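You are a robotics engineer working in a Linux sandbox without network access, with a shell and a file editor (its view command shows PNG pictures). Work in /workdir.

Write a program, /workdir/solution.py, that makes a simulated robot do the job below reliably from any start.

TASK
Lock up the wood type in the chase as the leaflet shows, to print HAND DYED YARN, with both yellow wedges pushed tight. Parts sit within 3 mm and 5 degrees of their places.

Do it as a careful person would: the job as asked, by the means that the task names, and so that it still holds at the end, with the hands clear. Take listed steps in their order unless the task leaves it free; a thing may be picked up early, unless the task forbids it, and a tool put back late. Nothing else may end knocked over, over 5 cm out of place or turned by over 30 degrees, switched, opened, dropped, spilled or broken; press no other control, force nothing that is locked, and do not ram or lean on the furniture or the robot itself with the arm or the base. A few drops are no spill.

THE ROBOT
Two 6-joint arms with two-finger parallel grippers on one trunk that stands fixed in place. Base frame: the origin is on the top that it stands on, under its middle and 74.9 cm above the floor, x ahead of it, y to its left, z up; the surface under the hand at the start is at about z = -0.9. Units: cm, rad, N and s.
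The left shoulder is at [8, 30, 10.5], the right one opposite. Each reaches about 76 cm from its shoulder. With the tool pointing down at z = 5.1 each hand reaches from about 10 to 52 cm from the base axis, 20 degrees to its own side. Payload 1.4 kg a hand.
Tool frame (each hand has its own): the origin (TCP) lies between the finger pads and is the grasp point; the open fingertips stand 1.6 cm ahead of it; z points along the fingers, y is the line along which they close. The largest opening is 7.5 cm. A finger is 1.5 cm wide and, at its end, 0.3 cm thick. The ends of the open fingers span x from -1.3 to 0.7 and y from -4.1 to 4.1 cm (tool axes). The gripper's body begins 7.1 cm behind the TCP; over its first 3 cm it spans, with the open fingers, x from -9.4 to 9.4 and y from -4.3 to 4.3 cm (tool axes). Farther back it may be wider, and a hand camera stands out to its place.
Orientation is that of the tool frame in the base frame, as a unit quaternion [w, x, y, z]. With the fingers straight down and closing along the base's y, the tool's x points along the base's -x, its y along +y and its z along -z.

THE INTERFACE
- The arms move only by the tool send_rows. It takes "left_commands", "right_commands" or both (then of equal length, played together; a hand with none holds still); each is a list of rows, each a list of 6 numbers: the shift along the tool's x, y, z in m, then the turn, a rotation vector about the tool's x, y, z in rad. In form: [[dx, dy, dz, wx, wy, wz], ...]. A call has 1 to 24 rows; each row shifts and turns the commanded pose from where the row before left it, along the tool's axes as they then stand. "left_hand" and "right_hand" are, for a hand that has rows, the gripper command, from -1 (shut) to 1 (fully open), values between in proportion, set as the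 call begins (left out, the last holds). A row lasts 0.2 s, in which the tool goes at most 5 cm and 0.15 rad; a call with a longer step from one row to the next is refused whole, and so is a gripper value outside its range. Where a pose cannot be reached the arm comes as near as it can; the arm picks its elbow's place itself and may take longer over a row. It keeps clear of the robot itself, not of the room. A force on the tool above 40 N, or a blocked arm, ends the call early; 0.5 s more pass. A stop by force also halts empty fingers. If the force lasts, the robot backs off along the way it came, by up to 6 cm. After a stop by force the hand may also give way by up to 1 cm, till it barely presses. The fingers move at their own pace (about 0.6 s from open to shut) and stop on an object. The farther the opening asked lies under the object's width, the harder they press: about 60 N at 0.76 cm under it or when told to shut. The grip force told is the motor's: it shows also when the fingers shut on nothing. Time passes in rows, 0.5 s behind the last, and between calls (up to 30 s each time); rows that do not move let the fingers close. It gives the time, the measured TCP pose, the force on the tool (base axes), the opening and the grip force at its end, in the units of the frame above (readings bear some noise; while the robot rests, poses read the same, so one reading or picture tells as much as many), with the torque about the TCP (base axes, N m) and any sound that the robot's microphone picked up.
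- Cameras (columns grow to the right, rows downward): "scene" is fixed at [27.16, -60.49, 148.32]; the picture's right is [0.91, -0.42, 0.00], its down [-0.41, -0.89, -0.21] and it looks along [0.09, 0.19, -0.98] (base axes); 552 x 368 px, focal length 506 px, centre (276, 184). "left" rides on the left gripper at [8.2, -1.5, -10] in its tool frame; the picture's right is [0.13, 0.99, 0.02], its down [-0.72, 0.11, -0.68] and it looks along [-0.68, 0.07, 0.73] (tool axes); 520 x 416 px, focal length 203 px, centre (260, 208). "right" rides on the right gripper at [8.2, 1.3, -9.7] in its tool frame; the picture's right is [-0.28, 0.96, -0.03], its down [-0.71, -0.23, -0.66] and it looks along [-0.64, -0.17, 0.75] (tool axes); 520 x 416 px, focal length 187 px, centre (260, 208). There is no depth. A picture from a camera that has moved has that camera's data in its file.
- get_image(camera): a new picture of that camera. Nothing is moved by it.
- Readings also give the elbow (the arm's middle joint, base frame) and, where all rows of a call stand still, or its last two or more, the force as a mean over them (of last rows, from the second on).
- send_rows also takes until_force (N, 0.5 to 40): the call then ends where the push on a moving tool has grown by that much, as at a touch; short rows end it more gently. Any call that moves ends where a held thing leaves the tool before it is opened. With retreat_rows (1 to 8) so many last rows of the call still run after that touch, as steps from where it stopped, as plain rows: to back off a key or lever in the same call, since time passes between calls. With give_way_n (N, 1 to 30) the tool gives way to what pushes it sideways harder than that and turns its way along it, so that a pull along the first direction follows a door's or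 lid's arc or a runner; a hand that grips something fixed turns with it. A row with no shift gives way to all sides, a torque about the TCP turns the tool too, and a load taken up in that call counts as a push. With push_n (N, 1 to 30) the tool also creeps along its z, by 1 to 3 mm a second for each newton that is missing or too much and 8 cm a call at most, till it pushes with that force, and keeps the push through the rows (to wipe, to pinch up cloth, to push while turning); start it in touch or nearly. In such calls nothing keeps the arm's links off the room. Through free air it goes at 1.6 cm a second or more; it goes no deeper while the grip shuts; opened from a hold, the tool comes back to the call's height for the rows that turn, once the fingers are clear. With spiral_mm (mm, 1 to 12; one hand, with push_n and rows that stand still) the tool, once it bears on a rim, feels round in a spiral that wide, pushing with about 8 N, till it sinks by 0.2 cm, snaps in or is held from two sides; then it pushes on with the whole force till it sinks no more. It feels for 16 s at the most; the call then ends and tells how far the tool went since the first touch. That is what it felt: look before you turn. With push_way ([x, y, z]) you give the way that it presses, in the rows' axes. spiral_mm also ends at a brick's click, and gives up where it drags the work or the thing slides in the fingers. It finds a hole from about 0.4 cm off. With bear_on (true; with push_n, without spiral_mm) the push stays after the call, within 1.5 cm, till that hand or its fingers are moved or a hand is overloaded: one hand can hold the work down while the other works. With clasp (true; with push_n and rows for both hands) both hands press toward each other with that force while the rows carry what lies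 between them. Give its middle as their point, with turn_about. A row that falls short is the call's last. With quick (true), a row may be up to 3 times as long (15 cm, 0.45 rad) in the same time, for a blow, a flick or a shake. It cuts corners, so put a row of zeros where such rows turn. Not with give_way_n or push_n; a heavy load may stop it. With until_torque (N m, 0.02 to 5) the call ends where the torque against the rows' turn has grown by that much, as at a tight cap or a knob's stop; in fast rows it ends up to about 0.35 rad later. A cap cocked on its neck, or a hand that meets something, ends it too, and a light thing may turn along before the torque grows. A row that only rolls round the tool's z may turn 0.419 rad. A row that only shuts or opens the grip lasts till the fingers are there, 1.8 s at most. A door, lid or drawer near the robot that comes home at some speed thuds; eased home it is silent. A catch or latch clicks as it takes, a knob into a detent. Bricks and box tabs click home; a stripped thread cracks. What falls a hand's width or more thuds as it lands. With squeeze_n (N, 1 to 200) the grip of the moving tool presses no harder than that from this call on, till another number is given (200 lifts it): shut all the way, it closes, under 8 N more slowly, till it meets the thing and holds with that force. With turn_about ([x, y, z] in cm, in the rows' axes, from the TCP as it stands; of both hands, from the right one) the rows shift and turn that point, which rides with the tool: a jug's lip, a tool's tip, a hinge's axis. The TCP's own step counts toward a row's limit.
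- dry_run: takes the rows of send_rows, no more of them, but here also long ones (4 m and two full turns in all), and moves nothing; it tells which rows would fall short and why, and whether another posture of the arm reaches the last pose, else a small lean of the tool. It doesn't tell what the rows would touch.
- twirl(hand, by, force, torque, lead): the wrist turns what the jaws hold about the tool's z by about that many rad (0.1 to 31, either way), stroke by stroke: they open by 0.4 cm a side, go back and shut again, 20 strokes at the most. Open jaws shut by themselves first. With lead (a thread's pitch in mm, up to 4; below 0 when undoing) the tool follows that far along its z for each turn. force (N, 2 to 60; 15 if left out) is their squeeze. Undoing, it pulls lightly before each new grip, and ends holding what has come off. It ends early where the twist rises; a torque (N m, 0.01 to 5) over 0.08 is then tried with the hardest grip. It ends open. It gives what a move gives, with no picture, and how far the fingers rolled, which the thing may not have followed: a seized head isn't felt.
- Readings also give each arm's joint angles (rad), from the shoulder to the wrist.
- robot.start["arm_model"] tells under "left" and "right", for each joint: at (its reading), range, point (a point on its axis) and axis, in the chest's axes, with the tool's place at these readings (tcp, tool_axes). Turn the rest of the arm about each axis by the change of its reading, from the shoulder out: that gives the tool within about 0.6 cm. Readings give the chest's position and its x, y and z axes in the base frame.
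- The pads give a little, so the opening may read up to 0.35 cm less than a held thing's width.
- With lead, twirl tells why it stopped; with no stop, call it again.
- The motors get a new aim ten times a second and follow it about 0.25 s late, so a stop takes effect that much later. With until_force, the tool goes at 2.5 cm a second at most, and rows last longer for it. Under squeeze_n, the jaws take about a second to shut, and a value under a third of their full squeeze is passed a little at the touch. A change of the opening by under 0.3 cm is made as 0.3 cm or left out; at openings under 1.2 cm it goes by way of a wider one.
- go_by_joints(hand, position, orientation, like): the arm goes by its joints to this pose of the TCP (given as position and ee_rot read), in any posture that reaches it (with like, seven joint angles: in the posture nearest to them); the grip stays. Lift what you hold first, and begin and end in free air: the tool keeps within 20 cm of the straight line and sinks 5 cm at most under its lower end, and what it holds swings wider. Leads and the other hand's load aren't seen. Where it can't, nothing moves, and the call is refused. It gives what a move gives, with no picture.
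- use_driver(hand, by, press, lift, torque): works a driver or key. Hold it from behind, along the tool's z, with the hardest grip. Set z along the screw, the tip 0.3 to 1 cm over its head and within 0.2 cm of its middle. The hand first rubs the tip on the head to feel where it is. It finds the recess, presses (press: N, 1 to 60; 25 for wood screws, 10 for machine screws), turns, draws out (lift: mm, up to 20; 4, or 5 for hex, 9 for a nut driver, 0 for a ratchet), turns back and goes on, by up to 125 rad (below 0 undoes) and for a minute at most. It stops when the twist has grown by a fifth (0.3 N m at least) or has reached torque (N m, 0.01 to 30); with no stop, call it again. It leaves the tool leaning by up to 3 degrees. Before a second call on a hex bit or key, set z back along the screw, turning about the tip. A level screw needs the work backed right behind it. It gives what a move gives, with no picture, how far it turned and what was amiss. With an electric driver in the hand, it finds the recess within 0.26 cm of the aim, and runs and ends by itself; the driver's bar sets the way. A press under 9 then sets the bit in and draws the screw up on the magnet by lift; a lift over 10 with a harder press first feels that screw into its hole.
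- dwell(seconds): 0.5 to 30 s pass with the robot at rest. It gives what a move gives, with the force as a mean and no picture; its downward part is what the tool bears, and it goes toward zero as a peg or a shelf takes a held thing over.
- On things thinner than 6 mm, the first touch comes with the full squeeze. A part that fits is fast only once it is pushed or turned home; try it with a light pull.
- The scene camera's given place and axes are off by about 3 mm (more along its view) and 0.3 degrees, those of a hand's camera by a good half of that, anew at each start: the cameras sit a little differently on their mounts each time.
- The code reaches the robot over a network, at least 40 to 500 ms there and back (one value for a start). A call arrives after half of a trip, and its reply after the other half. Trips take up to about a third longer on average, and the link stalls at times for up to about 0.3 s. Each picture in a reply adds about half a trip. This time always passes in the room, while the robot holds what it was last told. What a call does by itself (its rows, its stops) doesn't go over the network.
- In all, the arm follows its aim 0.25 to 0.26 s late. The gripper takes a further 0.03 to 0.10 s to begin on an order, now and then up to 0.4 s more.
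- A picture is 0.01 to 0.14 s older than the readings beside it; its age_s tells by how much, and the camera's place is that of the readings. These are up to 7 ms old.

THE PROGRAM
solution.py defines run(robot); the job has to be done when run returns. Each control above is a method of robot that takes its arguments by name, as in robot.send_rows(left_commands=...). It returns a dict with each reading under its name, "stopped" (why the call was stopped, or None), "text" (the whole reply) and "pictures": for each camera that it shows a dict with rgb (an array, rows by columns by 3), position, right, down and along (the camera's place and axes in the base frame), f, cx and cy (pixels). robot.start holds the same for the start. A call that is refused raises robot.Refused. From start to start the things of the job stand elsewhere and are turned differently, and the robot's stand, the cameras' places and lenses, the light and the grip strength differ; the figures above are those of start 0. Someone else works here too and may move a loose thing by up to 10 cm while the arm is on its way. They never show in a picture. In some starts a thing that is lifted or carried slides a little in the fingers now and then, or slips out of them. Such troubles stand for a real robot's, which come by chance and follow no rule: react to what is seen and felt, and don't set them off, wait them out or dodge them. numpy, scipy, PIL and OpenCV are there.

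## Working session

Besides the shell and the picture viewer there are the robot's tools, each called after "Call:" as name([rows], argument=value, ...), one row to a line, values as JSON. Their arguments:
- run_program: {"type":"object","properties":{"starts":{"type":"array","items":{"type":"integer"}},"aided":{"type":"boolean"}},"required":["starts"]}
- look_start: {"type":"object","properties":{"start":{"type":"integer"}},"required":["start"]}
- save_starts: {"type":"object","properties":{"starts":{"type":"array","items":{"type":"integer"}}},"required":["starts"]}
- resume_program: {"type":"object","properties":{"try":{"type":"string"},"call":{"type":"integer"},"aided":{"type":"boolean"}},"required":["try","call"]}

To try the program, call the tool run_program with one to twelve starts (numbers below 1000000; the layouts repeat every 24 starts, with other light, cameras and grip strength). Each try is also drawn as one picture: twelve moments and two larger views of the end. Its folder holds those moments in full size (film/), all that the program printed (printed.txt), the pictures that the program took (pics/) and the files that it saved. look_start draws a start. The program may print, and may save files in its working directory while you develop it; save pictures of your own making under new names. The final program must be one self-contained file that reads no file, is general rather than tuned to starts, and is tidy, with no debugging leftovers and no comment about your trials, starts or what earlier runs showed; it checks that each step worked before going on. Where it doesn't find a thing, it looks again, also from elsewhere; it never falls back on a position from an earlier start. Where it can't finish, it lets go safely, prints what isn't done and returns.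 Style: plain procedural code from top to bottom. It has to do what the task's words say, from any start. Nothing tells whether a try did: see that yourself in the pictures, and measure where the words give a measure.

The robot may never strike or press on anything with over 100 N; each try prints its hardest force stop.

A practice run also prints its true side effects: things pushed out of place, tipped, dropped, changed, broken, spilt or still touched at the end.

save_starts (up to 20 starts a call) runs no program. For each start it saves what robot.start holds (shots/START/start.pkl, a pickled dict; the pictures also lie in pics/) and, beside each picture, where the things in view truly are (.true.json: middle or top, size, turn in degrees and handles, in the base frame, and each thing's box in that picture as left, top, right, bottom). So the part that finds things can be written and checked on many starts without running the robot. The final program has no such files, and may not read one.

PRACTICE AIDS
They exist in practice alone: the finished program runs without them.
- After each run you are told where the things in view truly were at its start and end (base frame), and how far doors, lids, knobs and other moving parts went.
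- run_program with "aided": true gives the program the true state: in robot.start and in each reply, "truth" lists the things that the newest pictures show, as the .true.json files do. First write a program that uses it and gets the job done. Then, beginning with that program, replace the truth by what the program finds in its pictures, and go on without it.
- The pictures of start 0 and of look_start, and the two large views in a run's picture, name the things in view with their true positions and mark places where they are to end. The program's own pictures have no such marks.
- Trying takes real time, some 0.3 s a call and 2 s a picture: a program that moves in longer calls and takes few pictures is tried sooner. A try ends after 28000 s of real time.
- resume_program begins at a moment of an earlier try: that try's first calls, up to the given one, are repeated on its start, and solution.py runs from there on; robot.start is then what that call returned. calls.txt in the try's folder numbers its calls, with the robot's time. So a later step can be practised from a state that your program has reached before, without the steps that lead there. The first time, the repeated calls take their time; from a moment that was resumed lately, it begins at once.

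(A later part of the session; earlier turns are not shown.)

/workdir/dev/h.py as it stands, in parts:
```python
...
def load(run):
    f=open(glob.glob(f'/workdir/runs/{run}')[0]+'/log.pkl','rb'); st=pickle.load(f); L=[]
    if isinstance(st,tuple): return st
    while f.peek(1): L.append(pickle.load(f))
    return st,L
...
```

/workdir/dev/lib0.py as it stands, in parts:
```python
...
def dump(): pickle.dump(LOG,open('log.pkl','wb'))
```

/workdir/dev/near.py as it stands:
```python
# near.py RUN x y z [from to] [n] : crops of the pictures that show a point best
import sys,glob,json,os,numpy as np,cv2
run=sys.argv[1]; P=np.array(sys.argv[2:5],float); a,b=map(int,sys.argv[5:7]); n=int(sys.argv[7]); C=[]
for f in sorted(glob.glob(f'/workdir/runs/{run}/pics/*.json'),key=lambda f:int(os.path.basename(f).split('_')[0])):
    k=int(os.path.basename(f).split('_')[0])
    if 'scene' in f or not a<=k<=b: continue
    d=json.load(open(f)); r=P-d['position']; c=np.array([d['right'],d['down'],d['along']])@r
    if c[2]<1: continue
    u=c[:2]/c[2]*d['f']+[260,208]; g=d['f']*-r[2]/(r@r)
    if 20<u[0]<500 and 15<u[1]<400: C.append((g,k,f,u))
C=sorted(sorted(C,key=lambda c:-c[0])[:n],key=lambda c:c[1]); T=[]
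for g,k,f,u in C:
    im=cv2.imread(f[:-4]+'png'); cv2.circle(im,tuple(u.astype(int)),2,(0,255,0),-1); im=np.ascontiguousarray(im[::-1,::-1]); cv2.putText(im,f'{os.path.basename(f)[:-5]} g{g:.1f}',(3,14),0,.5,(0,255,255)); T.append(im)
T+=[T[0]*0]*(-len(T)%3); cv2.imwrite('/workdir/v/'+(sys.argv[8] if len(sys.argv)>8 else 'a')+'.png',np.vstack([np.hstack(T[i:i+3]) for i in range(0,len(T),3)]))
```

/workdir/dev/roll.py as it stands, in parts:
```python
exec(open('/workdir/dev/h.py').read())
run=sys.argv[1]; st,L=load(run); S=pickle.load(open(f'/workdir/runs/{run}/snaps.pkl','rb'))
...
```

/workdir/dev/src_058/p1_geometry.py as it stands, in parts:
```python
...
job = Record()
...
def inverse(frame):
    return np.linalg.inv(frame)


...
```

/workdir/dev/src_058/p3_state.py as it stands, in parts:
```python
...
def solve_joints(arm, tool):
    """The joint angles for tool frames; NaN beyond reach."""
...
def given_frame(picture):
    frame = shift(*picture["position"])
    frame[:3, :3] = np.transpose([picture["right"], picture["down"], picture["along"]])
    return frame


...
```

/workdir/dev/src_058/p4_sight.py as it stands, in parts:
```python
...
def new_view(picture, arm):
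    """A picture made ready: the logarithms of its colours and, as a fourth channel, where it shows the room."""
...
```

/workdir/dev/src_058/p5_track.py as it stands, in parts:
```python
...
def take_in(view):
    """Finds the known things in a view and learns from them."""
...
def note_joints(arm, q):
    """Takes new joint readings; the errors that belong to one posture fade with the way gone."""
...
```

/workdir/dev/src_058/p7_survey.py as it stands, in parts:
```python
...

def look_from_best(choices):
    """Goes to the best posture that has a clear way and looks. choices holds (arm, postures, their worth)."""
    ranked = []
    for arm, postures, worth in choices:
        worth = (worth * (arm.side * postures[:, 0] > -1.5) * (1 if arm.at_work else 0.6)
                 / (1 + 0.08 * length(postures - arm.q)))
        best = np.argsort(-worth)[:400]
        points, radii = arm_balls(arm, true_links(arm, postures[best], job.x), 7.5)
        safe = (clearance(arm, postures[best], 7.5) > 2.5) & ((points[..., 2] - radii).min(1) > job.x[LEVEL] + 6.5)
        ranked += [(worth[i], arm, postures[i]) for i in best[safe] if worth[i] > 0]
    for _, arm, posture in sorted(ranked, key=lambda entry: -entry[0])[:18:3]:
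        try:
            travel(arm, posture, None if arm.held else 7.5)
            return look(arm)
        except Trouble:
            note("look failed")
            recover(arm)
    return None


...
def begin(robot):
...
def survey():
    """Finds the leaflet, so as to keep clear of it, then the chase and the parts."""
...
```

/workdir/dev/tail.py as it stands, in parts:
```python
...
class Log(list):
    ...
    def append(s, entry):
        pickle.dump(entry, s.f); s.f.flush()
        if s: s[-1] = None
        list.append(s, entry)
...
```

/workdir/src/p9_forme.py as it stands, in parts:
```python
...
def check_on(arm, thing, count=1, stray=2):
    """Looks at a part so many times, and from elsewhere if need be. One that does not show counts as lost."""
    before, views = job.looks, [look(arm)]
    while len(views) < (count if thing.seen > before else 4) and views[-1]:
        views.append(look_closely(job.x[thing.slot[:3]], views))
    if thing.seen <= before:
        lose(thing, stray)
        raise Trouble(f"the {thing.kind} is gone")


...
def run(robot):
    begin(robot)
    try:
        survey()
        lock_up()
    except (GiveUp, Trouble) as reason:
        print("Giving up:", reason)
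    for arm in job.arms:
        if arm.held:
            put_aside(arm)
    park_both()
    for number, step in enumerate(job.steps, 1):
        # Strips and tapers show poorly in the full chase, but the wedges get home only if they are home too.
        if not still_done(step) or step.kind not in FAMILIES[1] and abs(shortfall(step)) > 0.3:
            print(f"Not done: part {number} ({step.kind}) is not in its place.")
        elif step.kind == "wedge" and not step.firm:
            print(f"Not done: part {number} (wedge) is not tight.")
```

View /workdir/v/a.png

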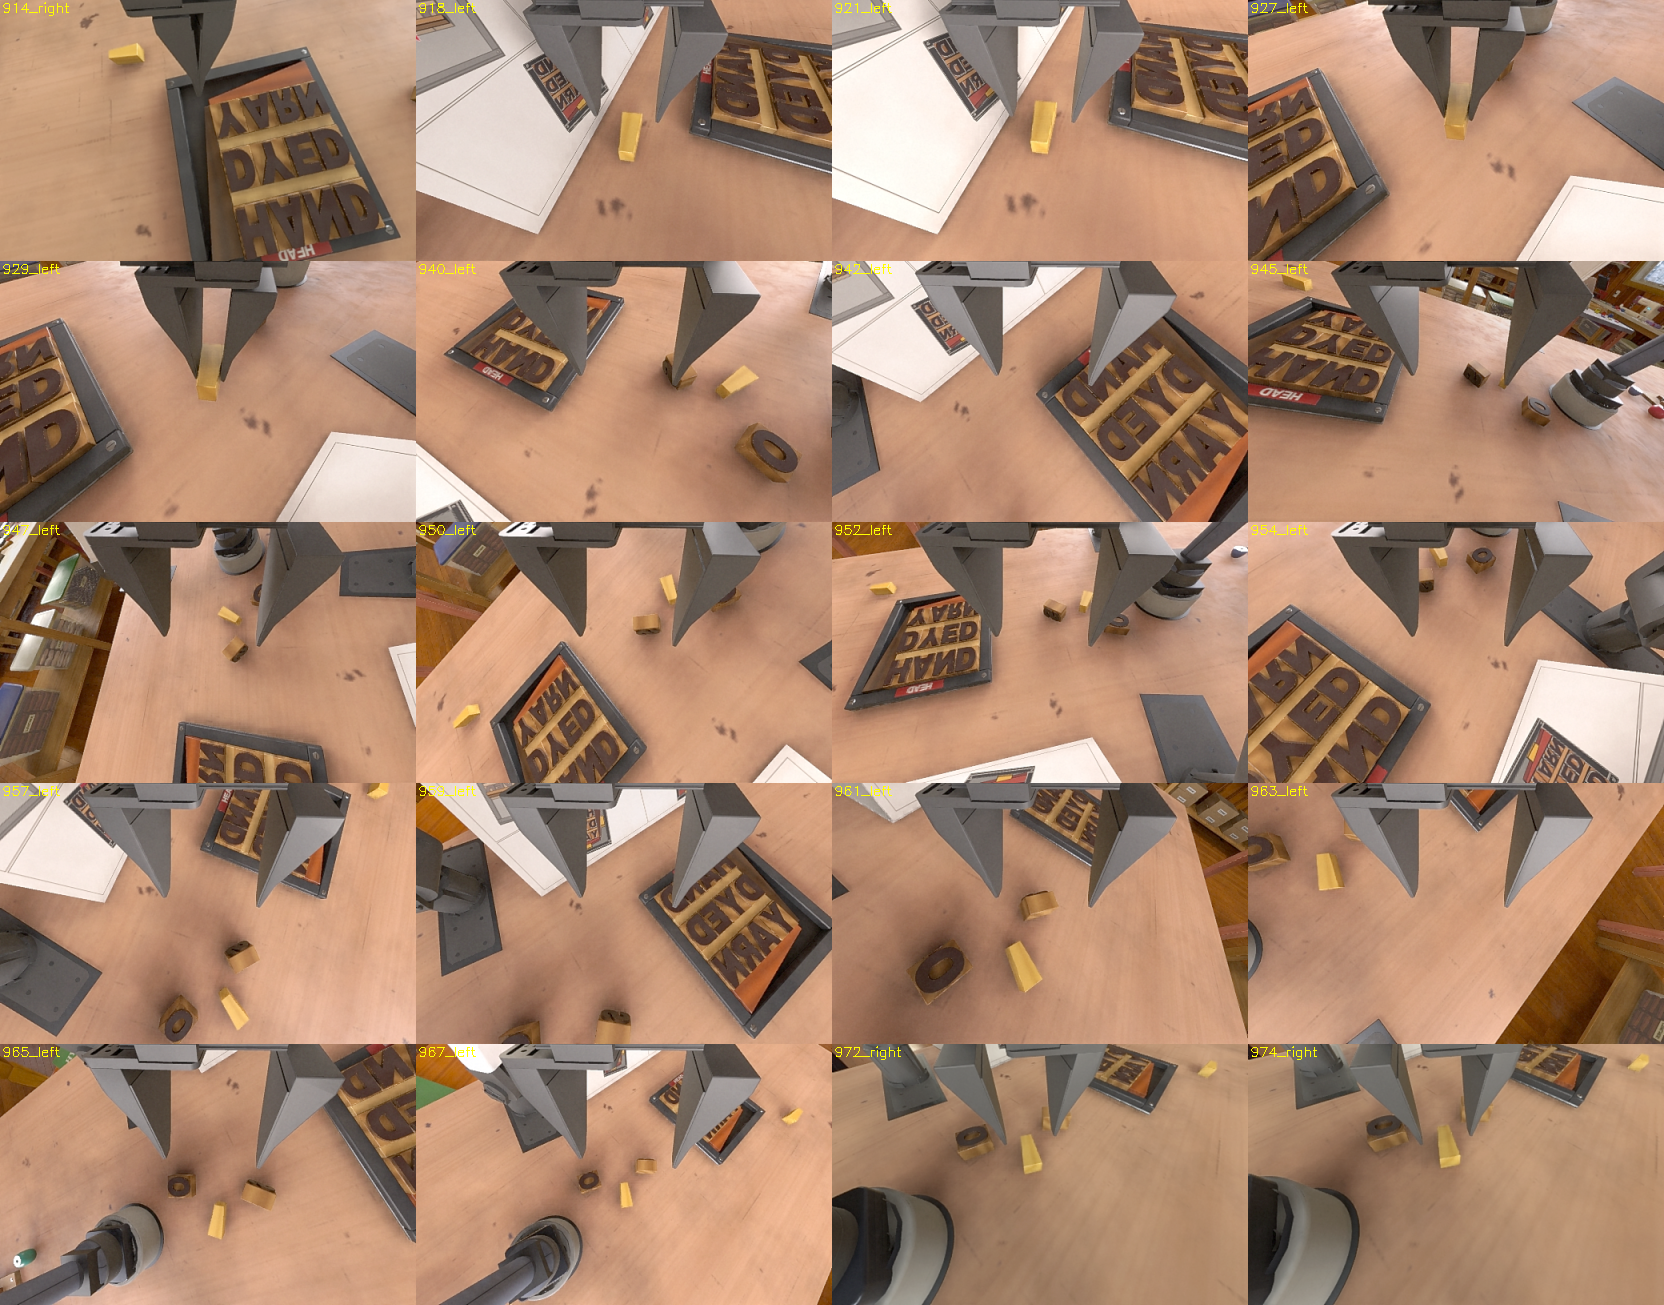

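```bash
cd /workdir && for f in $(grep -l "left the tool" runs/*/notes.txt); do echo "== $f"; grep -n "STOP" $f | grep "left the tool" | while IFS=: read n rest; do awk -v n=$n 'NR<n && / (grip|relay|turn) /{g=g"\n   "$0} NR<n && / grip /{g="   "$0} NR==n-1||NR==n-2{p=p" | "$0} NR==n{print g; print "   prev" p; print "   " substr($0,1,110)} NR>n && NR<n+12 && /located|fetch/{print "   -> " substr($0,1,100); exit}' $f; done; done 2>&1 | head -150
```

```text
== runs/017_start29/notes.txt
   661 grip dark taper 1.60 1.65
   662 relay [ 26.48 -28.62  -1.3 ] 7.22
   prev | 662 deliver [inf] | 662 relay [ 26.48 -28.62  -1.3 ] 7.22
   663 STOP stopped in row 7 (right hand): the held thing left the tool; the commanded pose is now the measured o
   -> 665 fetch dark taper [ 26.92 -29.8   -1.06] right 6.06 at [ 1.61 -0.65  2.26] z [-0.01 -0.1  -1.  ] 
   671 grip dark taper 1.60 1.68
   prev | 670 descend [0.02 0.02 0.03] | 671 grip dark taper 1.60 1.68
   672 STOP stopped in row 7 (right hand): the held thing left the tool; the commanded pose is now the measured o
   -> 674 fetch dark taper [ 27.25 -30.46  -1.04] right 5.63 at [ 1.61 -0.65  2.26] z [-0.01 -0.1  -1.  ] 
== runs/018_start6/notes.txt
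   311 grip Y 4.00 3.94
   prev | 311 grip Y 4.00 3.94 | 312 deliver [0.64]
   313 STOP stopped in row 18 (right hand): the held thing left the tool; the commanded pose is now the measured 
   -> 315 fetch Y [ 38.68 -19.67  -0.67] right 0.67 at [-0.    0.    2.15] z [ 0.  0. -1.] y [0. 1. 0.]
== runs/018_start9/notes.txt
   265 grip strip 1.35 1.25
   prev | 265 grip strip 1.35 1.25 | 266 deliver [1.45 1.62]
   267 STOP stopped in row 5 (right hand): the held thing left the tool; the commanded pose is now the measured o
   -> 269 fetch strip [ 25.63 -36.89  -0.  ] right 1.21 at [-0.    0.    2.15] z [ 0.  0. -1.] y [0. 1. 0.
== runs/020_start12/notes.txt
   593 grip D 4.31 4.37
   prev | 593 grip D 4.31 4.37 | 594 deliver [5.56]
   595 STOP stopped in row 13 (left hand): the held thing left the tool; the commanded pose is now the measured o
== runs/020_start6/notes.txt
   419 grip N 4.00 4.02
   prev | 418 descend [0.12 0.07 0.01] | 419 grip N 4.00 4.02
   420 STOP stopped in row 11 (right hand): the held thing left the tool; the commanded pose is now the measured 
   -> 439 fetch N [ 17.45 -25.93   0.39] right 2.10 at [0.   0.09 2.19] z [ 0.    0.12 -0.99] y [ 1. -0.  
== runs/020_start7/notes.txt
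   672 grip dark taper 1.39 1.44
   prev | 671 descend [ 0.03 -0.09  0.17] | 672 grip dark taper 1.39 1.44
   673 STOP stopped in row 6 (right hand): the held thing left the tool; the commanded pose is now the measured o
   -> 677 fetch dark taper [ 35.45 -37.61   2.65] right 3.40 at [ 2.08 -0.81  2.5 ] z [-0.46  0.04 -0.89] 
== runs/021_start20/notes.txt
   580 grip dark taper 2.04 1.94
   prev | 579 descend [ 0.13 -0.04  0.08] | 580 grip dark taper 2.04 1.94
   581 STOP stopped in row 10 (right hand): the held thing left the tool; the commanded pose is now the measured 
   -> 602 fetch dark taper [ 56.23 -48.3    0.39] right 7.97 at [-3.64 -0.35  2.55] z [ 0.24 -0.02 -0.97] 
== runs/022_start30/notes.txt
   587 grip R fallen on face 0 3.99 4.20
   prev | 586 descend [-0.07 -0.01 -0.04] | 587 grip R fallen on face 0 3.99 4.20
   588 STOP stopped in row 9 (right hand): the held thing left the tool; the commanded pose is now the measured o
   -> 615 fetch red taper [ 60.59 -42.62   1.26] right 6.30 at [-0.02  0.73  2.65] z [ 0.02 -0.22 -0.98] y
== runs/023_start22/notes.txt
   1228 grip wedge 4.14 4.16
   prev | 1227 descend [-0.06  0.07 -0.11] | 1228 grip wedge 4.14 4.16
   1229 STOP stopped in row 7 (right hand): the held thing left the tool; the commanded pose is now the measured 
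   -> 1240 located wedge [40.13 -2.51  1.48  0.    0.    0.  ] False 0.49
== runs/023_start49/notes.txt
   62 grip D 3.62 3.60
   prev | 61 descend [ 0.1  -0.1  -0.15] | 62 grip D 3.62 3.60
   63 STOP stopped in row 8 (right hand): the held thing left the tool; the commanded pose is now the measured on
   -> 73 located D [ 50.57 -22.27  -0.     0.     0.     0.  ] False 0.81
   259 grip E 4.50 4.48
   prev | 258 descend [ 0.03 -0.06  0.19] | 259 grip E 4.50 4.48
   260 STOP stopped in row 9 (right hand): the held thing left the tool; the commanded pose is now the measured o
   -> 270 located E [ 25.7  -40.15   2.28   0.     0.     0.  ] False 0.74
   577 grip A 4.50 4.51
   prev | 576 descend [-0.04 -0.09 -0.16] | 577 grip A 4.50 4.51
   578 STOP stopped in row 8 (left hand): the held thing left the tool; the commanded pose is now the measured on
== runs/023_start50/notes.txt
   123 grip A 3.59 3.54
   prev | 122 descend [-0.04  0.09  0.12] | 123 grip A 3.59 3.54
   124 STOP stopped in row 7 (left hand): the held thing left the tool; the commanded pose is now the measured on
   -> 134 located A [29.11 38.09 -2.93  0.    0.    0.  ] False 0.78
   534 grip Y 4.23 4.16
   prev | 534 grip Y 4.23 4.16 | 535 deliver [0.9]
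   536 STOP stopped in row 9 (left hand): the held thing left the tool; the commanded pose is now the measured on
   -> 546 located Y [18.43  4.29 -1.88  0.93  0.48  0.  ] False 0.58
   581 grip dark taper 1.93 1.84
   prev | 580 descend [-0.1   0.01  0.08] | 581 grip dark taper 1.93 1.84
   582 STOP stopped in row 5 (right hand): the held thing left the tool; the commanded pose is now the measured o
   -> 591 located dark taper [ 31.68 -13.35  -0.14   0.     0.     0.  ] False 0.50
== runs/024_start57/notes.txt
   624 grip strip fallen on face 1 1.91 1.83
   prev | 623 descend [-0.01 -0.05 -0.03] | 624 grip strip fallen on face 1 1.91 1.83
   625 STOP stopped in row 7 (right hand): the held thing left the tool; the commanded pose is now the measured o
   -> 634 located strip fallen on face 1 [ 35.12 -37.03  -1.97   0.     0.     0.  ] False 0.43
   1078 grip red taper 1.74 1.78
   prev | 1078 grip red taper 1.74 1.78 | 1079 deliver [1.34]
   1080 STOP stopped in row 7 (right hand): the held thing left the tool; the commanded pose is now the measured 
   -> 1089 located red taper [ 24.24 -43.21  -3.04   0.     0.     0.  ] False 0.64
== runs/024_start58/notes.txt
   114 grip N 3.50 3.45
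   prev | 113 descend [-0.04 -0.01  0.02] | 114 grip N 3.50 3.45
   115 STOP stopped in row 9 (right hand): the held thing left the tool; the commanded pose is now the measured o
   -> 125 located N [ 14.72 -21.95  -1.79   0.     0.     0.  ] False 0.86
   1013 grip D 3.67 3.73
   prev | 1012 descend [-0.06  0.08  0.05] | 1013 grip D 3.67 3.73
   1014 STOP stopped in row 7 (right hand): the held thing left the tool; the commanded pose is now the measured 
   -> 1057 located A [ 34.31 -11.3    0.78   1.21  -0.54   0.02] False 0.70
== runs/036_start41/notes.txt
   918 grip dark taper 1.83 1.87
   prev | 917 descend [ 0.09 -0.02  0.07] | 918 grip dark taper 1.83 1.87
   919 STOP stopped in row 6 (right hand): the held thing left the tool; the commanded pose is now the measured o
   -> 929 located dark taper [ 46.53 -69.14  -2.24   0.     0.     0.  ] False 0.69
== runs/036_start58/notes.txt
   351 grip Y 4.11 4.15
   prev | 350 descend [ 0.04 -0.04  0.  ] | 351 grip Y 4.11 4.15
   352 STOP stopped in row 8 (right hand): the held thing left the tool; the commanded pose is now the measured o
   -> 363 located Y [ 46.78 -20.4   -0.82   2.08   0.71  -0.  ] False 0.63
   417 grip D 4.56 4.55
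   prev | 416 descend [-0.01  0.06 -0.08] | 417 grip D 4.56 4.55
   418 STOP stopped in row 7 (right hand): the held thing left the tool; the commanded pose is now the measured o
   679 grip Y 4.57 4.50
   prev | 678 descend [0.11 0.09 0.11] | 679 grip Y 4.57 4.50
   680 STOP stopped in row 7 (right hand): the held thing left the tool; the commanded pose is now the measured o
   -> 689 located Y [ 28.93 -12.32  -0.89   0.     0.     0.  ] False 0.67
   696 grip Y 4.57 4.50
   prev | 695 descend [0.08 0.1  0.1 ] | 696 grip Y 4.57 4.50
   697 STOP stopped in row 7 (right hand): the held thing left the tool; the commanded pose is now the measured o
   -> 707 located Y [ 29.31 -12.82  -0.54   0.     0.     0.  ] False 0.73
== runs/040_start74/notes.txt
   655 grip dark taper 2.46 2.49
   prev | 654 descend [-0.03 -0.07 -0.09] | 655 grip dark taper 2.46 2.49
   656 STOP stopped in row 7 (right hand): the held thing left the tool; the commanded pose is now the measured o
   -> 665 located dark taper [33.46 -2.46  3.1   1.19 -0.08  0.09] False 0.45
== runs/041_start72/notes.txt
   6 grip dark taper 1.60 1.62
   prev | 106 descend [-0.07  0.01 -0.31] | 108 descend [ 0.05 -0.08  0.08]
   109 STOP stopped in row 3 (right hand): the held thing left the tool; the commanded pose is now the measured o
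   -> 124 located dark taper [ 53.07 -23.62  -2.06   1.26   0.01   0.07] False 0.51
== runs/050_start1209/notes.txt
   375 grip N 3.45 3.40
   prev | 374 descend [0.05 0.05 0.05] | 375 grip N 3.45 3.40
   376 STOP stopped in row 7 (left hand): the held thing left the tool; the commanded pose is now the measured on
   -> 385 located N [35.3  18.72 -1.41  0.43 -0.07  0.07] False 0.64
   392 grip N 4.50 4.54
   prev | 391 descend [0.02 0.09 0.  ] | 392 grip N 4.50 4.54
   393 STOP stopped in row 8 (left hand): the held thing left the tool; the commanded pose is now the measured on
   -> 403 located N [35.92 16.05  2.23  0.36  0.02 -0.1 ] False 0.58
== runs/050_start1214/notes.txt
   346 grip D 3.37 3.35
   prev | 346 grip D 3.37 3.35 | 347 deliver [0.8]
   348 STOP stopped in row 16 (left hand): the held thing left the tool; the commanded pose is now the measured o
   -> 366 located D fallen on face 0 [43.75 16.94 -0.58  2.91 -0.02  0.02] False 0.55
   979 grip red taper 1.81 1.80
   980 relay [38.23 -8.64 -2.53] 5.57
   prev | 980 deliver [inf] | 980 relay [38.23 -8.64 -2.53] 5.57
   981 STOP stopped in row 14 (left hand): the held thing left the tool; the commanded pose is now the measured o
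== runs/051_start305/notes.txt
   324 grip D 3.21 3.25
   prev | 324 grip D 3.21 3.25 | 325 deliver [0.89]
   326 STOP stopped in row 17 (right hand): the held thing left the tool; the commanded pose is now the measured 
   -> 335 located D [ 43.84 -27.22  -0.57   0.5    0.     0.  ] True 0.87
   600 grip dark taper 1.53 1.57
   prev | 651 descend [-0.05 -0.06  0.07] | 653 descend [-0.01 -0.01  0.01]
   654 STOP stopped in row 3 (right hand): the held thing left the tool; the commanded pose is now the measured o
   -> 655 fetch red taper [ 60.9  -50.08  -2.49] right 9.00 at [1.99 0.63 2.43] z [-0.66  0.02 -0.75] y [ 
```

```bash
cd /workdir && cat src/p4_sight.py && sed -n 40,134p src/p2_parts.py
```

```text
# ---------------------------------------------------------------- pictures

GRAIN = 5  # pixels per cm of a picture that is flattened onto a level plane
BRIGHTNESS = np.float32([0.86, 0.37, -0.55])  # blue counts against it, which cancels white glare
CONTRAST = np.float32(2 * np.eye(3) - 2 / 3 + 1 / 9)  # weighs changes of hue above changes of light


def camera_frame(view, x=None):
    """Where a view was taken from: fixed once the filter has learnt from it."""
    x = job.x if x is None else x
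    if view.frame is not None:
        return view.frame
    return tool_frame(view.arm, x) @ view.arm.mount @ nudged(x[..., view.arm.bracket])


def pixels(view, to_camera, points):
    ahead = apply(to_camera, points)
    return view.centre + view.f * ahead[..., :2] / np.maximum(ahead[..., 2:], 0.01)


def sample(image, uv):
    flat = np.clip(uv.reshape(-1, 2), -9, 9999).astype(np.float32)
    rows = np.pad(flat, ((0, -len(flat) % 1024), (0, 0))).reshape(-1, 1024, 2)
    values = cv2.remap(image, rows, None, cv2.INTER_LINEAR).reshape(-1, image.shape[2])
    return values[:len(flat)].reshape(uv.shape[:-1] + (image.shape[2],))


def gripper_mask(view, size):
    """1 where a hand's picture is free of its own gripper."""
    free = np.ones(size, np.uint8)
    tip = [[0.6, 0, 1.6], [-0.6, 0, 1.6], [0.6, 0.3, 1.6], [0.7, 0, -5.3], [0.7, 2.0, -5.3], [-5, 0, -5.6]]
    root = [[-2.6, 0, -1.6], [-9.6, 0, -5.6], [0.7, 0, -5.3], [0.7, 2.0, -5.3], [-2, 2.0, -7.2], [-9.6, 2.0, -7.2]]
    pieces = [lattice([-9.6, -0.5], [-4.6, 4.6], [-6.8, -9]), lattice([-7, -1.4], [-3, 3], [-9, -13])]
    pieces += [(np.array(piece) + [0, view.gap / 2, 0]) * [1, side, 1] for piece in (tip, root) for side in (1, -1)]
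    to_camera = inverse(view.arm.mount @ nudged(job.x[view.arm.bracket]))
    for piece in pieces:
        corners = np.clip(pixels(view, to_camera, piece), -9999, 9999).astype(np.int32)
        cv2.fillConvexPoly(free, cv2.convexHull(corners), 0)
    return cv2.erode(free, np.ones((7, 7)))


def log_colours(rgb):
    """The logarithms of a picture's colours, with what is nearly burnt out by the sun drawn apart."""
    colours = cv2.GaussianBlur(rgb.astype(np.float32) / 255, (0, 0), 0.7)
    return np.log(colours + 0.12) + 0.6 * np.exp((colours.min(2, keepdims=True) - 1) / 0.06)


def new_view(picture, arm):
    """A picture made ready: the logarithms of its colours and, as a fourth channel, where it shows the room."""
    view = Record(arm=arm, f=picture["f"], rgb=picture["rgb"], centre=np.array([picture["cx"], picture["cy"]]) - 0.5)
    view.frame, view.q, view.gap = (None, arm.q, arm.gap) if arm else (given_frame(picture), None, None)
    colours = log_colours(view.rgb)
    free = np.ones(colours.shape[:2]) if arm is None else gripper_mask(view, colours.shape[:2])
    view.image = np.dstack([colours, free]).astype(np.float32)
    return view


def edge_field(image):
    """Two vectors a pixel: the way of rising brightness, and the way of any change of colour as a doubled angle."""
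    dx, dy = (cv2.Scharr(image[..., :3], -1, *order, scale=1 / 32) for order in ((1, 0), (0, 1)))
    rise = np.dstack([dx @ BRIGHTNESS, dy @ BRIGHTNESS])
    xx, xy, yy = (np.einsum("ijk,ijk->ij", cv2.transform(a, CONTRAST), b) for a, b in ((dx, dx), (dx, dy), (dy, dy)))
    steep, strong = (0.5 * (e + cv2.dilate(e, np.ones((3, 3))))[..., None] for e in (length(rise) ** 2, xx + yy))
    return np.dstack([rise / np.sqrt(steep + 0.04 ** 2), np.dstack([xx - yy, 2 * xy]) / (strong + 0.025 ** 2)])


def flatten(view, frame, top, reach):
    """The view as from straight above, on the plane at height top of a frame, and the edges in it."""
    half = np.ceil(np.broadcast_to(reach, 2) * GRAIN).astype(int)
    to_camera = inverse(camera_frame(view)) @ frame
    lens = np.array([[view.f, 0, view.centre[0]], [0, view.f, view.centre[1]], [0, 0, 1]])
    plane = to_camera @ shift(*(-half / GRAIN), top) @ scaled(0.5 / GRAIN)
    image = cv2.pyrDown(cv2.warpPerspective(view.image, lens @ plane[:3, [0, 1, 3]], tuple(4 * half + 1),
                                            flags=cv2.INTER_LINEAR | cv2.WARP_INVERSE_MAP))
    rows, columns = np.ogrid[:image.shape[0], :image.shape[1]]
    ahead = 2 * plane[2, 0] * columns + 2 * plane[2, 1] * rows + plane[2, 3] > 1
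    free = cv2.erode(((image[..., 3] > 0.995) & ahead).astype(np.float32), np.ones((3, 3)))
    field = edge_field(image) * free[..., None]
    return Record(image=image, field=field, free=free[..., None], half=half, top=top, frame=frame,
                  eye=inverse(to_camera)[:3, 3])


def match_scores(flat, shape, spots, shown=True):
    """How well the shape's edges agree with the picture at each spot, from -1 to 1, and the share in view."""
    edges = shape.edges
    turn, origin = np.exp(1j * spots[:, 2:]), spots[:, :1] + 1j * spots[:, 1:2]
    normals, eye = turn * (edges[:, 2] + 1j * edges[:, 3]), complex(*flat.eye[:2])
    rays = origin + turn * (edges[:, 0] + 1j * edges[:, 1]) - eye
    heights = np.where((rays * normals.conj()).real < 0, edges[:, 4], edges[:, 5])
    exists = ~np.isnan(heights)
    onto = eye + rays * (flat.eye[2] - flat.top) / (flat.eye[2] - np.nan_to_num(heights))
    uv = np.stack([onto.real, onto.imag], -1) * GRAIN + flat.half
    field, doubled = sample(flat.field, uv), normals ** 2
    rises = field[..., 0] * normals.real + field[..., 1] * normals.imag
    changes = field[..., 2] * doubled.real + field[..., 3] * doubled.imag
    dark = edges[:, 6] * ((heights > 0) | (edges[:, 6] > 0))
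    agree = dark * rises + (1 - abs(dark)) * np.maximum(changes, -0.3)
    weight = exists * shown / exists.sum(1, keepdims=True)
    share = (weight * sample(flat.free, uv)[..., 0]).sum(1)
    return (weight * agree).sum(1) / (0.85 * share + 0.15), share


def best_match(flat, shape, spots, shown=True):
    """The best of the spots, refined: spot, score and share in view."""
    step = np.array([0.2, 0.2, 0.25 / length(shape.outline).max()])
    for shrink in (1, 0.7, 0.5, 0.3, 0):
        scores, shares = np.hstack([match_scores(flat, shape, spots[first:first + 1000], shown)
                                    for first in range(0, len(spots), 1000)])
        best = scores.argmax()
        found = spots[best], scores[best], shares[best]
        spots = spots[best] + lattice(*[[-1, 0, 1]] * 3) * step * shrink
    return found


def wire_scores(view, field, wires, frames):
    """For a block in each of the frames, however it is turned: the sum of its visible edge points' agreement with
    a wire field, and their number."""
    to_camera = (inverse(camera_frame(view)) @ frames).astype(np.float32)
    points, ways, first, second = np.moveaxis(wires.astype(np.float32)
                                              @ np.swapaxes(to_camera[:, None, :3, :3], -1, -2), 2, 0)
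    points = points + to_camera[:, None, :3, 3]
    facing = [np.einsum("ijk,ijk->ij", points, normals) < 0 for normals in (first, second)]
    flat = points[..., :2] / np.maximum(points[..., 2:], 0.01)
    du, dv = np.moveaxis(unit(ways[..., :2] - flat * ways[..., 2:]), -1, 0)
    values = sample(field, view.centre + view.f * flat)
    weights = (((facing[0] | facing[1]) - 0.4 * (facing[0] & facing[1]))
               * values[..., 2] * (points[..., 2] < values[..., 3] + 0.4))
    agree = values[..., 0] * (dv * dv - du * du) - values[..., 1] * 2 * du * dv
    return (weights * np.maximum(agree, -0.2)).sum(1), weights.sum(1)


def depth_map(view, solids):
    """How far ahead of the camera each pixel meets one of the solids, up to 100 cm."""
    rows, columns = view.image.shape[:2]
    camera, uv = camera_frame(view), lattice(np.arange(0.5, rows, 2), np.arange(0.5, columns, 2))[:, ::-1]
    ends = apply(camera, 100 * np.c_[(uv - view.centre) / view.f, np.ones(len(uv))]).reshape(len(uv) // (columns // 2),
                                                                                             -1, 3)
    return cv2.resize(np.float32([100 * first_hits(solids, camera[None, :3, 3], row) for row in ends]), (columns, rows))


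def wire_field(view, blur, depth=100):
    """For each pixel: the way of its edge as a doubled angle, whether it shows the room, and its depth."""
    field = cv2.GaussianBlur(np.dstack([edge_field(view.image)[..., 2:], view.image[..., 3]]), (0, 0), blur)
    return np.dstack([field, np.broadcast_to(np.float32(depth), field.shape[:2])])


def spots_around(shape, spot, distance, angle):
    return spot + lattice(spread(distance, 0.33), spread(distance, 0.33),
                          spread(angle, 0.45 / length(shape.outline).max()))


def all_solids(but=None):
    return np.concatenate([job.fixtures] + [solids_of(thing) for thing in job.things if thing is not but])


def first_hits(solids, starts, ends):
    """After what share of their length straight lines meet one of the solids; 1 where they meet none."""
    start = solids[..., :3] @ starts.T + solids[..., 3:] + 0.05
    rate = solids[..., :3] @ (ends - starts).T + 1e-9
    enter = np.where(rate < 0, -start / rate, 0.004).max(1)
    leave = np.where(rate > 0, -start / rate, 1).min(1)
    return np.where(enter < leave, enter, 1).min(0)
    rows = []
    for a, b, normal in zip(outline, np.roll(outline, -1, 0), outward(outline)):
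        count = max(round(length(b - a) / step), 1 if doubt < 0.1 else 4)
        rows += [[*(a + (b - a) * t), *normal, z_facing, z_away, dark, doubt]
                 for t in (np.arange(count) + 0.7) / (count + 0.4)]
    return np.array(rows)


def wire_frame(outline, top):
    """Points on the twelve edges of a block: for each its place, the edge's direction and the two faces' normals."""
    low, high, sides = (np.c_[xy, np.full(4, z)] for xy, z in ((outline, 0), (outline, top), (outward(outline), 0)))
    rows = []
    for i, j in zip(range(4), (1, 2, 3, 0)):
        for a, b, face in ((low[i], low[j], [0, 0, -1]), (high[i], high[j], [0, 0, 1]), (low[j], high[j], sides[j])):
            count = round(1.7 * length(b - a) ** 0.6)
            rows += [[a + (b - a) * t, unit(b - a), sides[i], face] for t in (np.arange(count) + 0.6) / (count + 0.2)]
    return np.array(rows)


def block_shape(outline, top, period=2 * np.pi, dark=0.0):
    outline = np.array(outline, float)
    step = 1.0 if outline.max() > 4 else 0.4
    edges = np.vstack([edge_points(outline, step, 0, top, dark, 0.1),
                       edge_points(outline, (2 + 3 * min(dark, 0)) * step, top, np.nan, min(dark, 0), 0.15)])
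    solid, face = prism(outline, 0, top), lattice(spread(8, step / 2), spread(3, step / 2), [top / 2])
    face = face[distance_to(solid, face) < -0.2] * [1, 1, 1.94]
    wires = wire_frame(outline, top)
    return Record(outline=outline, top=top, period=period, edges=edges,
                  solids=[solid], face=face, wires=wires, all_wires=wires)


def letter_shape(letter, size=1.0):
    shape = block_shape(size * rectangle(LETTER_WIDTH[letter], LETTER_LENGTH), size * LETTER_TOP,
                        np.pi if letter in "HNOS" else 2 * np.pi)
    lines = [np.float32(line).reshape(-1, 2) * size / 100 for line in GLYPHS[letter]]
    shape.edges = np.vstack([edge_points(line, 0.35, size * 2.15, shape.top, 0.2, 0.05, hole=i > 0)
                             for i, line in enumerate(lines)])
    shape.block = block_shape(shape.outline, size * 2.1)
    x, y, across_x, across_y = shape.edges[::2, :4].T
    glyph = np.stack([np.c_[x, y, 0 * x + shape.top], np.c_[-across_y, across_x, 0 * x],
                      *[np.outer(x * 0 + 1, [0, 0, 1])] * 2], 1)
    shape.wires, shape.all_wires = shape.block.wires, np.vstack([shape.block.wires, glyph])
    shape.ink = np.tanh(np.min([[side * cv2.pointPolygonTest(line, point[:2], True) / 0.15 for point in shape.face]
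                                for side, line in zip((1, -1), lines)], 0))
    return shape


def chase_shape():
    shape = block_shape(rectangle(*OUTSIDE), WALL_TOP)
    shape.edges = np.vstack([edge_points(shape.outline, 0.7, np.nan, WALL_TOP, 0.7, 0.1),
                             edge_points(shape.outline, 0.9, 0.4, np.nan, 0.7, 0.25),
                             edge_points(rectangle(6.8, 1.26) + [0, 10.17], 0.4, 1.78, 1.78, 0.7, 0.15, hole=True)])
    wall, middle = (OUTSIDE - INSIDE) / 2, (OUTSIDE + INSIDE) / 4
    shape.solids = [prism(shape.outline, 0, FLOOR)]
    for side in (1, -1):
        shape.solids += [prism(rectangle(wall[0], OUTSIDE[1]) + [side * middle[0], 0], 0, WALL_TOP),
                         prism(rectangle(OUTSIDE[0], wall[1]) + [0, side * middle[1]], 0, WALL_TOP)]
    return shape


# The spare letters, O and S, may be of other sizes than the rest.
SHAPES = {letter: letter_shape(letter) for letter in GLYPHS}
SHAPES.update({f"{letter} of size {size}": letter_shape(letter, size)
               for letter in "OS" for size in (0.92, 1.07, 1.14)})
LETTERS = list(SHAPES)
SHAPES["chase"] = chase_shape()
SHAPES["strip"] = block_shape(rectangle(13.41, STRIP_WIDTH), STICK_TOP, np.pi, -0.3)
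STRIP_ON_SIDE = "strip fallen on face 1"
SHAPES[STRIP_ON_SIDE] = block_shape(rectangle(STICK_TOP, 13.41), STRIP_WIDTH, np.pi, -0.3)
SHAPES["dark taper"] = block_shape([[-7.475, -1.553], [7.475, -1.553], [7.475, -0.94], [-7.475, 1.553]],
                                   STICK_TOP, dark=0.2)
SHAPES["red taper"] = block_shape([[-6.68, -1.475], [6.68, 0.752], [6.68, 1.475], [-6.68, 1.475]], STICK_TOP)
SHAPES["wedge"] = block_shape([[-2.15, -1.04], [2.15, -0.68], [2.15, 0.68], [-2.15, 1.04]], 2.08, dark=-0.15)
SHAPES["block on its face"] = block_shape(rectangle(3.3, LETTER_LENGTH), LETTER_TOP, np.pi)
SHAPES["block on its side"] = block_shape(rectangle(2.0, LETTER_LENGTH), 3.3, np.pi)
SHAPES["block on its end"] = block_shape(rectangle(3.3, 1.9), LETTER_LENGTH, np.pi)

# On the chase's dark floor only the top of the dark taper shows.
DARK_IN_CHASE = block_shape(SHAPES["dark taper"].outline, STICK_TOP)
DARK_IN_CHASE.edges = edge_points(DARK_IN_CHASE.outline, 0.7, STICK_TOP, STICK_TOP, 0, 0.1)

# Mixtures of the logarithmic colours in which a part stands out from the chase's floor.
GLOW = {"wedge": [0, 1, -0.6], "strip": [1, 0, -0.6], "red taper": [1, 0, -0.6]}

# Bounds on a part's logarithmic colour: red, red - green, green - blue, and red and red - blue against the table's.
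TINTS = {"letter": [[-9, 0, 0, -9, -9], [9, 0.48, 0.6, 9, 9]],
         "strip": [[-0.55, 0.12, 0.15, -0.12, -9], [9, 0.42, 0.7, 9, 9]],
         "dark": [[-9, 0.17, 0.05, -9, -9], [9, 0.5, 0.45, -0.3, 9]],
         "red": [[-0.9, 0.42, -9, -9, 0], [9, 9, 0.7, 9, 9]],
         "wedge": [[-0.55, -9, 0.5, -0.03, 0.08], [9, 0.35, 9, 9, 9]],
         "block": [[-0.7, 0.15, 0.3, -0.3, -0.05], [9, 0.5, 9, 9, 9]]}
LINES = ["DNAH", "DEYD", "NRAY"]  # the words, mirrored as type is
NEEDED = [*"".join(LINES), "strip", "strip", "dark taper", "red taper", "wedge", "wedge"]
FAMILIES = [LETTERS, ["strip", "dark taper", "red taper"],
            ["wedge", "block on its face", "block on its side", "block on its end"]]
```

```bash
cd /workdir && cat > dev/off.py <<'E'
# offline replay of a final-build run from its pictures
exec(open('/workdir/dev/h.py').read())
def pictures(run):
    for f in sorted(glob.glob(f'/workdir/runs/{run}/pics/*.json'),key=lambda f:int(os.path.basename(f).split('_')[0])):
        k,cam=os.path.basename(f)[:-5].split('_')
        if int(k): yield int(k),cam,f
def read_pic(f): return {**json.load(open(f)),'rgb':cv2.imread(f[:-4]+'png')[...,::-1].copy()}
def view_of(k,cam,f,gap=7.5):
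    arm=job.arms[cam=='right']; p=read_pic(f); note_joints(arm,solve_joints(arm,given_frame(p)@inverse(arm.mount))); arm.gap=gap
    v=new_view(p,arm); v.k=k; return v
def replay_from(run,first=0,last=9999):
    P=[p for p in pictures(run) if first<=p[0]<=last]; H=iter([p for p in P if p[1]!='scene']); S=iter([p for p in P if p[1]=='scene'])
    def lfb(choices):
        p=next(H,None)
        if p: v=view_of(*p); take_in(v); SEEN.append(v); return v
    def swp(middle,radius):
        while v:=lfb(None): yield v
    g=globals(); g['look_from_best']=lfb; g['sweep']=swp; g['park_both']=lambda:0; g['look_closely']=lambda *a,**k:lfb(None)
    return S
SEEN=[]
def offline_survey(run,last):
    st=pickle.load(open(f"/workdir/shots/{run.split('start')[1]}/start.pkl",'rb')); S=replay_from(run,0,last)
    begin(Record(start=st,get_image=lambda camera:dict(pictures=dict(scene=read_pic(next(S)[2])))))
    survey()
def keep(name):
    pickle.dump(({k:v for k,v in vars(job).items() if k!='robot'},SEEN),open(f'/tmp/{name}.pkl','wb'))
def back(name):
    d,V=pickle.load(open(f'/tmp/{name}.pkl','rb')); vars(job).update(d); SEEN[:]=V
E
cat > dev/o1.py <<'E'
exec(open('/workdir/dev/off.py').read())
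offline_survey(sys.argv[1],int(sys.argv[2])); keep(sys.argv[1]); print(SEEN[-1].k)
for t in job.things: print(t.kind,job.x[t.slot[:3]],round(t.score,2))
E
ls runs/060_start100/pics/*.png | xargs -n1 basename | sort -n | sed 's/.png//;s/_right/r/;s/_left/l/;s/_scene/S/' | tr '\n' ' '; (python dev/o1.py 060_start108 193 > /tmp/o108.txt 2>&1 &) ; sleep 1
```

```text
000l 000r 000S 004S 005S 009l 012l 015l 018l 021l 024l 027l 033r 037r 040r 044r 048r 051r 054r 057r 059r 063r 067r 071r 077l 084r 089r 091r 093r 097r 099r 106r 108r 110r 113r 116r 118r 124r 127r 129r 131r 135r 137r 143r 149r 161r 163r 169r 174r 177r 186r 188r 196r 198r 206r 208r 210r 215r 218r 226r 228r 237r 239r 242r 247r 253r 261r 263r 268r 271r 273r 279r 283r 293r 296r 302r 305r 308r 314r 316r 325r 329r 334r 338r 340r 347r 349r 358r 360r 367r 370r 372r 377r 379r 387r 389r 395r 397r 399r 408r 411r 413r 419r 422r 435r 437r 444r 447r 451r 458r 460r 468r 471r 479r 482r 485r 490r 493r 501r 504r 510r 512r 514r 519r 521r 529r 531r 534r 539r 542r 546r 554r 558r 566r 568r 570r 577r 579r 587r 589r 596r 598r 606r 608r 610r 612r 615r 617r 624r 626r 628r 630r 633r 635r 641r 643r 644r 647r 649r 651r 652S 654r 656r 658r 660r 662r 668l 670l 675r 677r 679r 681r 684r 688l 693r 694r 697r 699r 701r 708r 709r 713r 715r 717r 724r 726r 728r 729S 731r 734r 736r 739r 742r 744r 747r 749r 751r 753r 756r 761l 763l 767l 769l 771l 773l 775l 778l 780l 782l 786r 788r 790r 793r 799l 801l 803l 806l 807S 810l 812l 814l 816l 818l 820l 822l 824l 826l 831r 834r 836r 838r 840r 843r 846r 849r 852r 856r 859r 861r 864r 866r 869r 874l 876l 
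```

View /workdir/runs/060_start100/film.png

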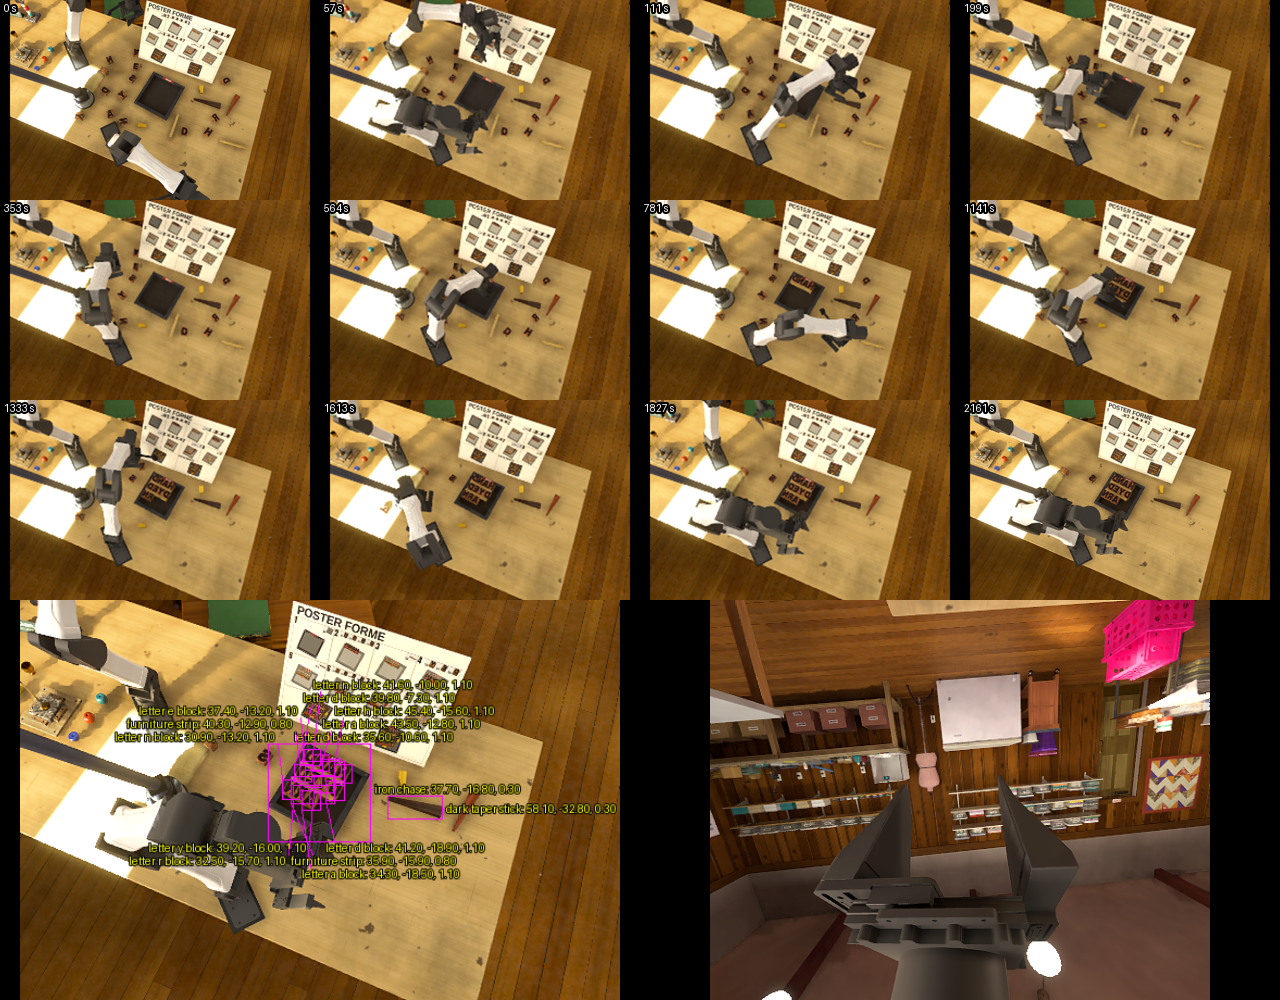

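```bash
cd /workdir; cat /tmp/o108.txt; pgrep -fa o1.py; python dev/near.py 060_start100 -11.8 -1.0 1.7 640 2000 9
```

```text
leaflet [34.5  43.85  0.69  0.97] chase [45.09 25.6 ]
leaflet [34.35 44.5   0.68  0.96] chase [44.79 26.4   3.84] [-0.18  1.02]
stock 20 ['N', 'red taper', 'D', 'strip'] [('O of size 0.92', array([68., 54.]), np.float64(0.55), np.float64(0.3), np.float64(0.02)), ('strip', array([65., 20.]), np.float64(0.53), np.float64(4.0), np.float64(0.05)), ('N', array([60., 64.]), np.float64(0.41), np.float64(0.2), np.float64(0.07)), ('dark taper', array([69., 35.]), np.float64(0.41), np.float64(2.6), np.float64(0.02)), ('red taper', array([ 48., -22.]), np.float64(0.39), np.float64(1.8), np.float64(0.03)), ('red taper', array([ 1., 50.]), np.float64(0.34), np.float64(0.8), np.float64(0.14)), ('red taper', array([80.,  3.]), np.float64(0.32), np.float64(1.2), np.float64(0.11))]
stock 36 ['strip'] []
stock 42 ['strip'] [('dark taper', array([ 7., 49.]), np.float64(0.48), np.float64(0.4), np.float64(0.03)), ('red taper', array([24., 60.]), np.float64(0.4), np.float64(0.5), np.float64(0.15))]
stock 52 ['strip'] []
stock 58 ['strip'] [('strip', array([34., 68.]), np.float64(0.33), np.float64(3.0), np.float64(0.08))]
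things chase:0.62 D:0.79 O:0.83 Y:0.77 H:0.81 Y:0.77 N:0.74 R:0.69 E:0.72 A:0.63 A:0.64 D:0.69 D:0.68 N:0.68 S:0.60 dark taper:0.76 red taper:0.71 strip:0.57 wedge:0.80 wedge:0.78
193
chase [44.77 26.5   3.84] 0.62
D [25.31 25.61  1.42] 0.79
O [21.14 10.69  0.5 ] 0.83
Y [18.65 -7.9   2.8 ] 0.77
H [48.69  3.62  2.77] 0.81
Y [25.33  4.04  1.3 ] 0.77
N [36.41 -0.58  1.04] 0.74
R [18.35 23.43 -1.05] 0.69
E [13.1  10.94  2.3 ] 0.72
A [31.58 36.42 -0.35] 0.63
A [32.8  15.9  -0.98] 0.64
D [67.54 53.36  2.76] 0.69
D [52.1  47.66  2.71] 0.68
N [60.57 64.35  0.56] 0.68
S [25.54 16.17  0.86] 0.6
dark taper [63.13 41.24  0.9 ] 0.76
red taper [76.31 56.95 -0.58] 0.71
strip [64.98 19.85  0.72] 0.57
wedge [28.7   9.51  3.05] 0.8
wedge [53.21 10.87  2.79] 0.78
```

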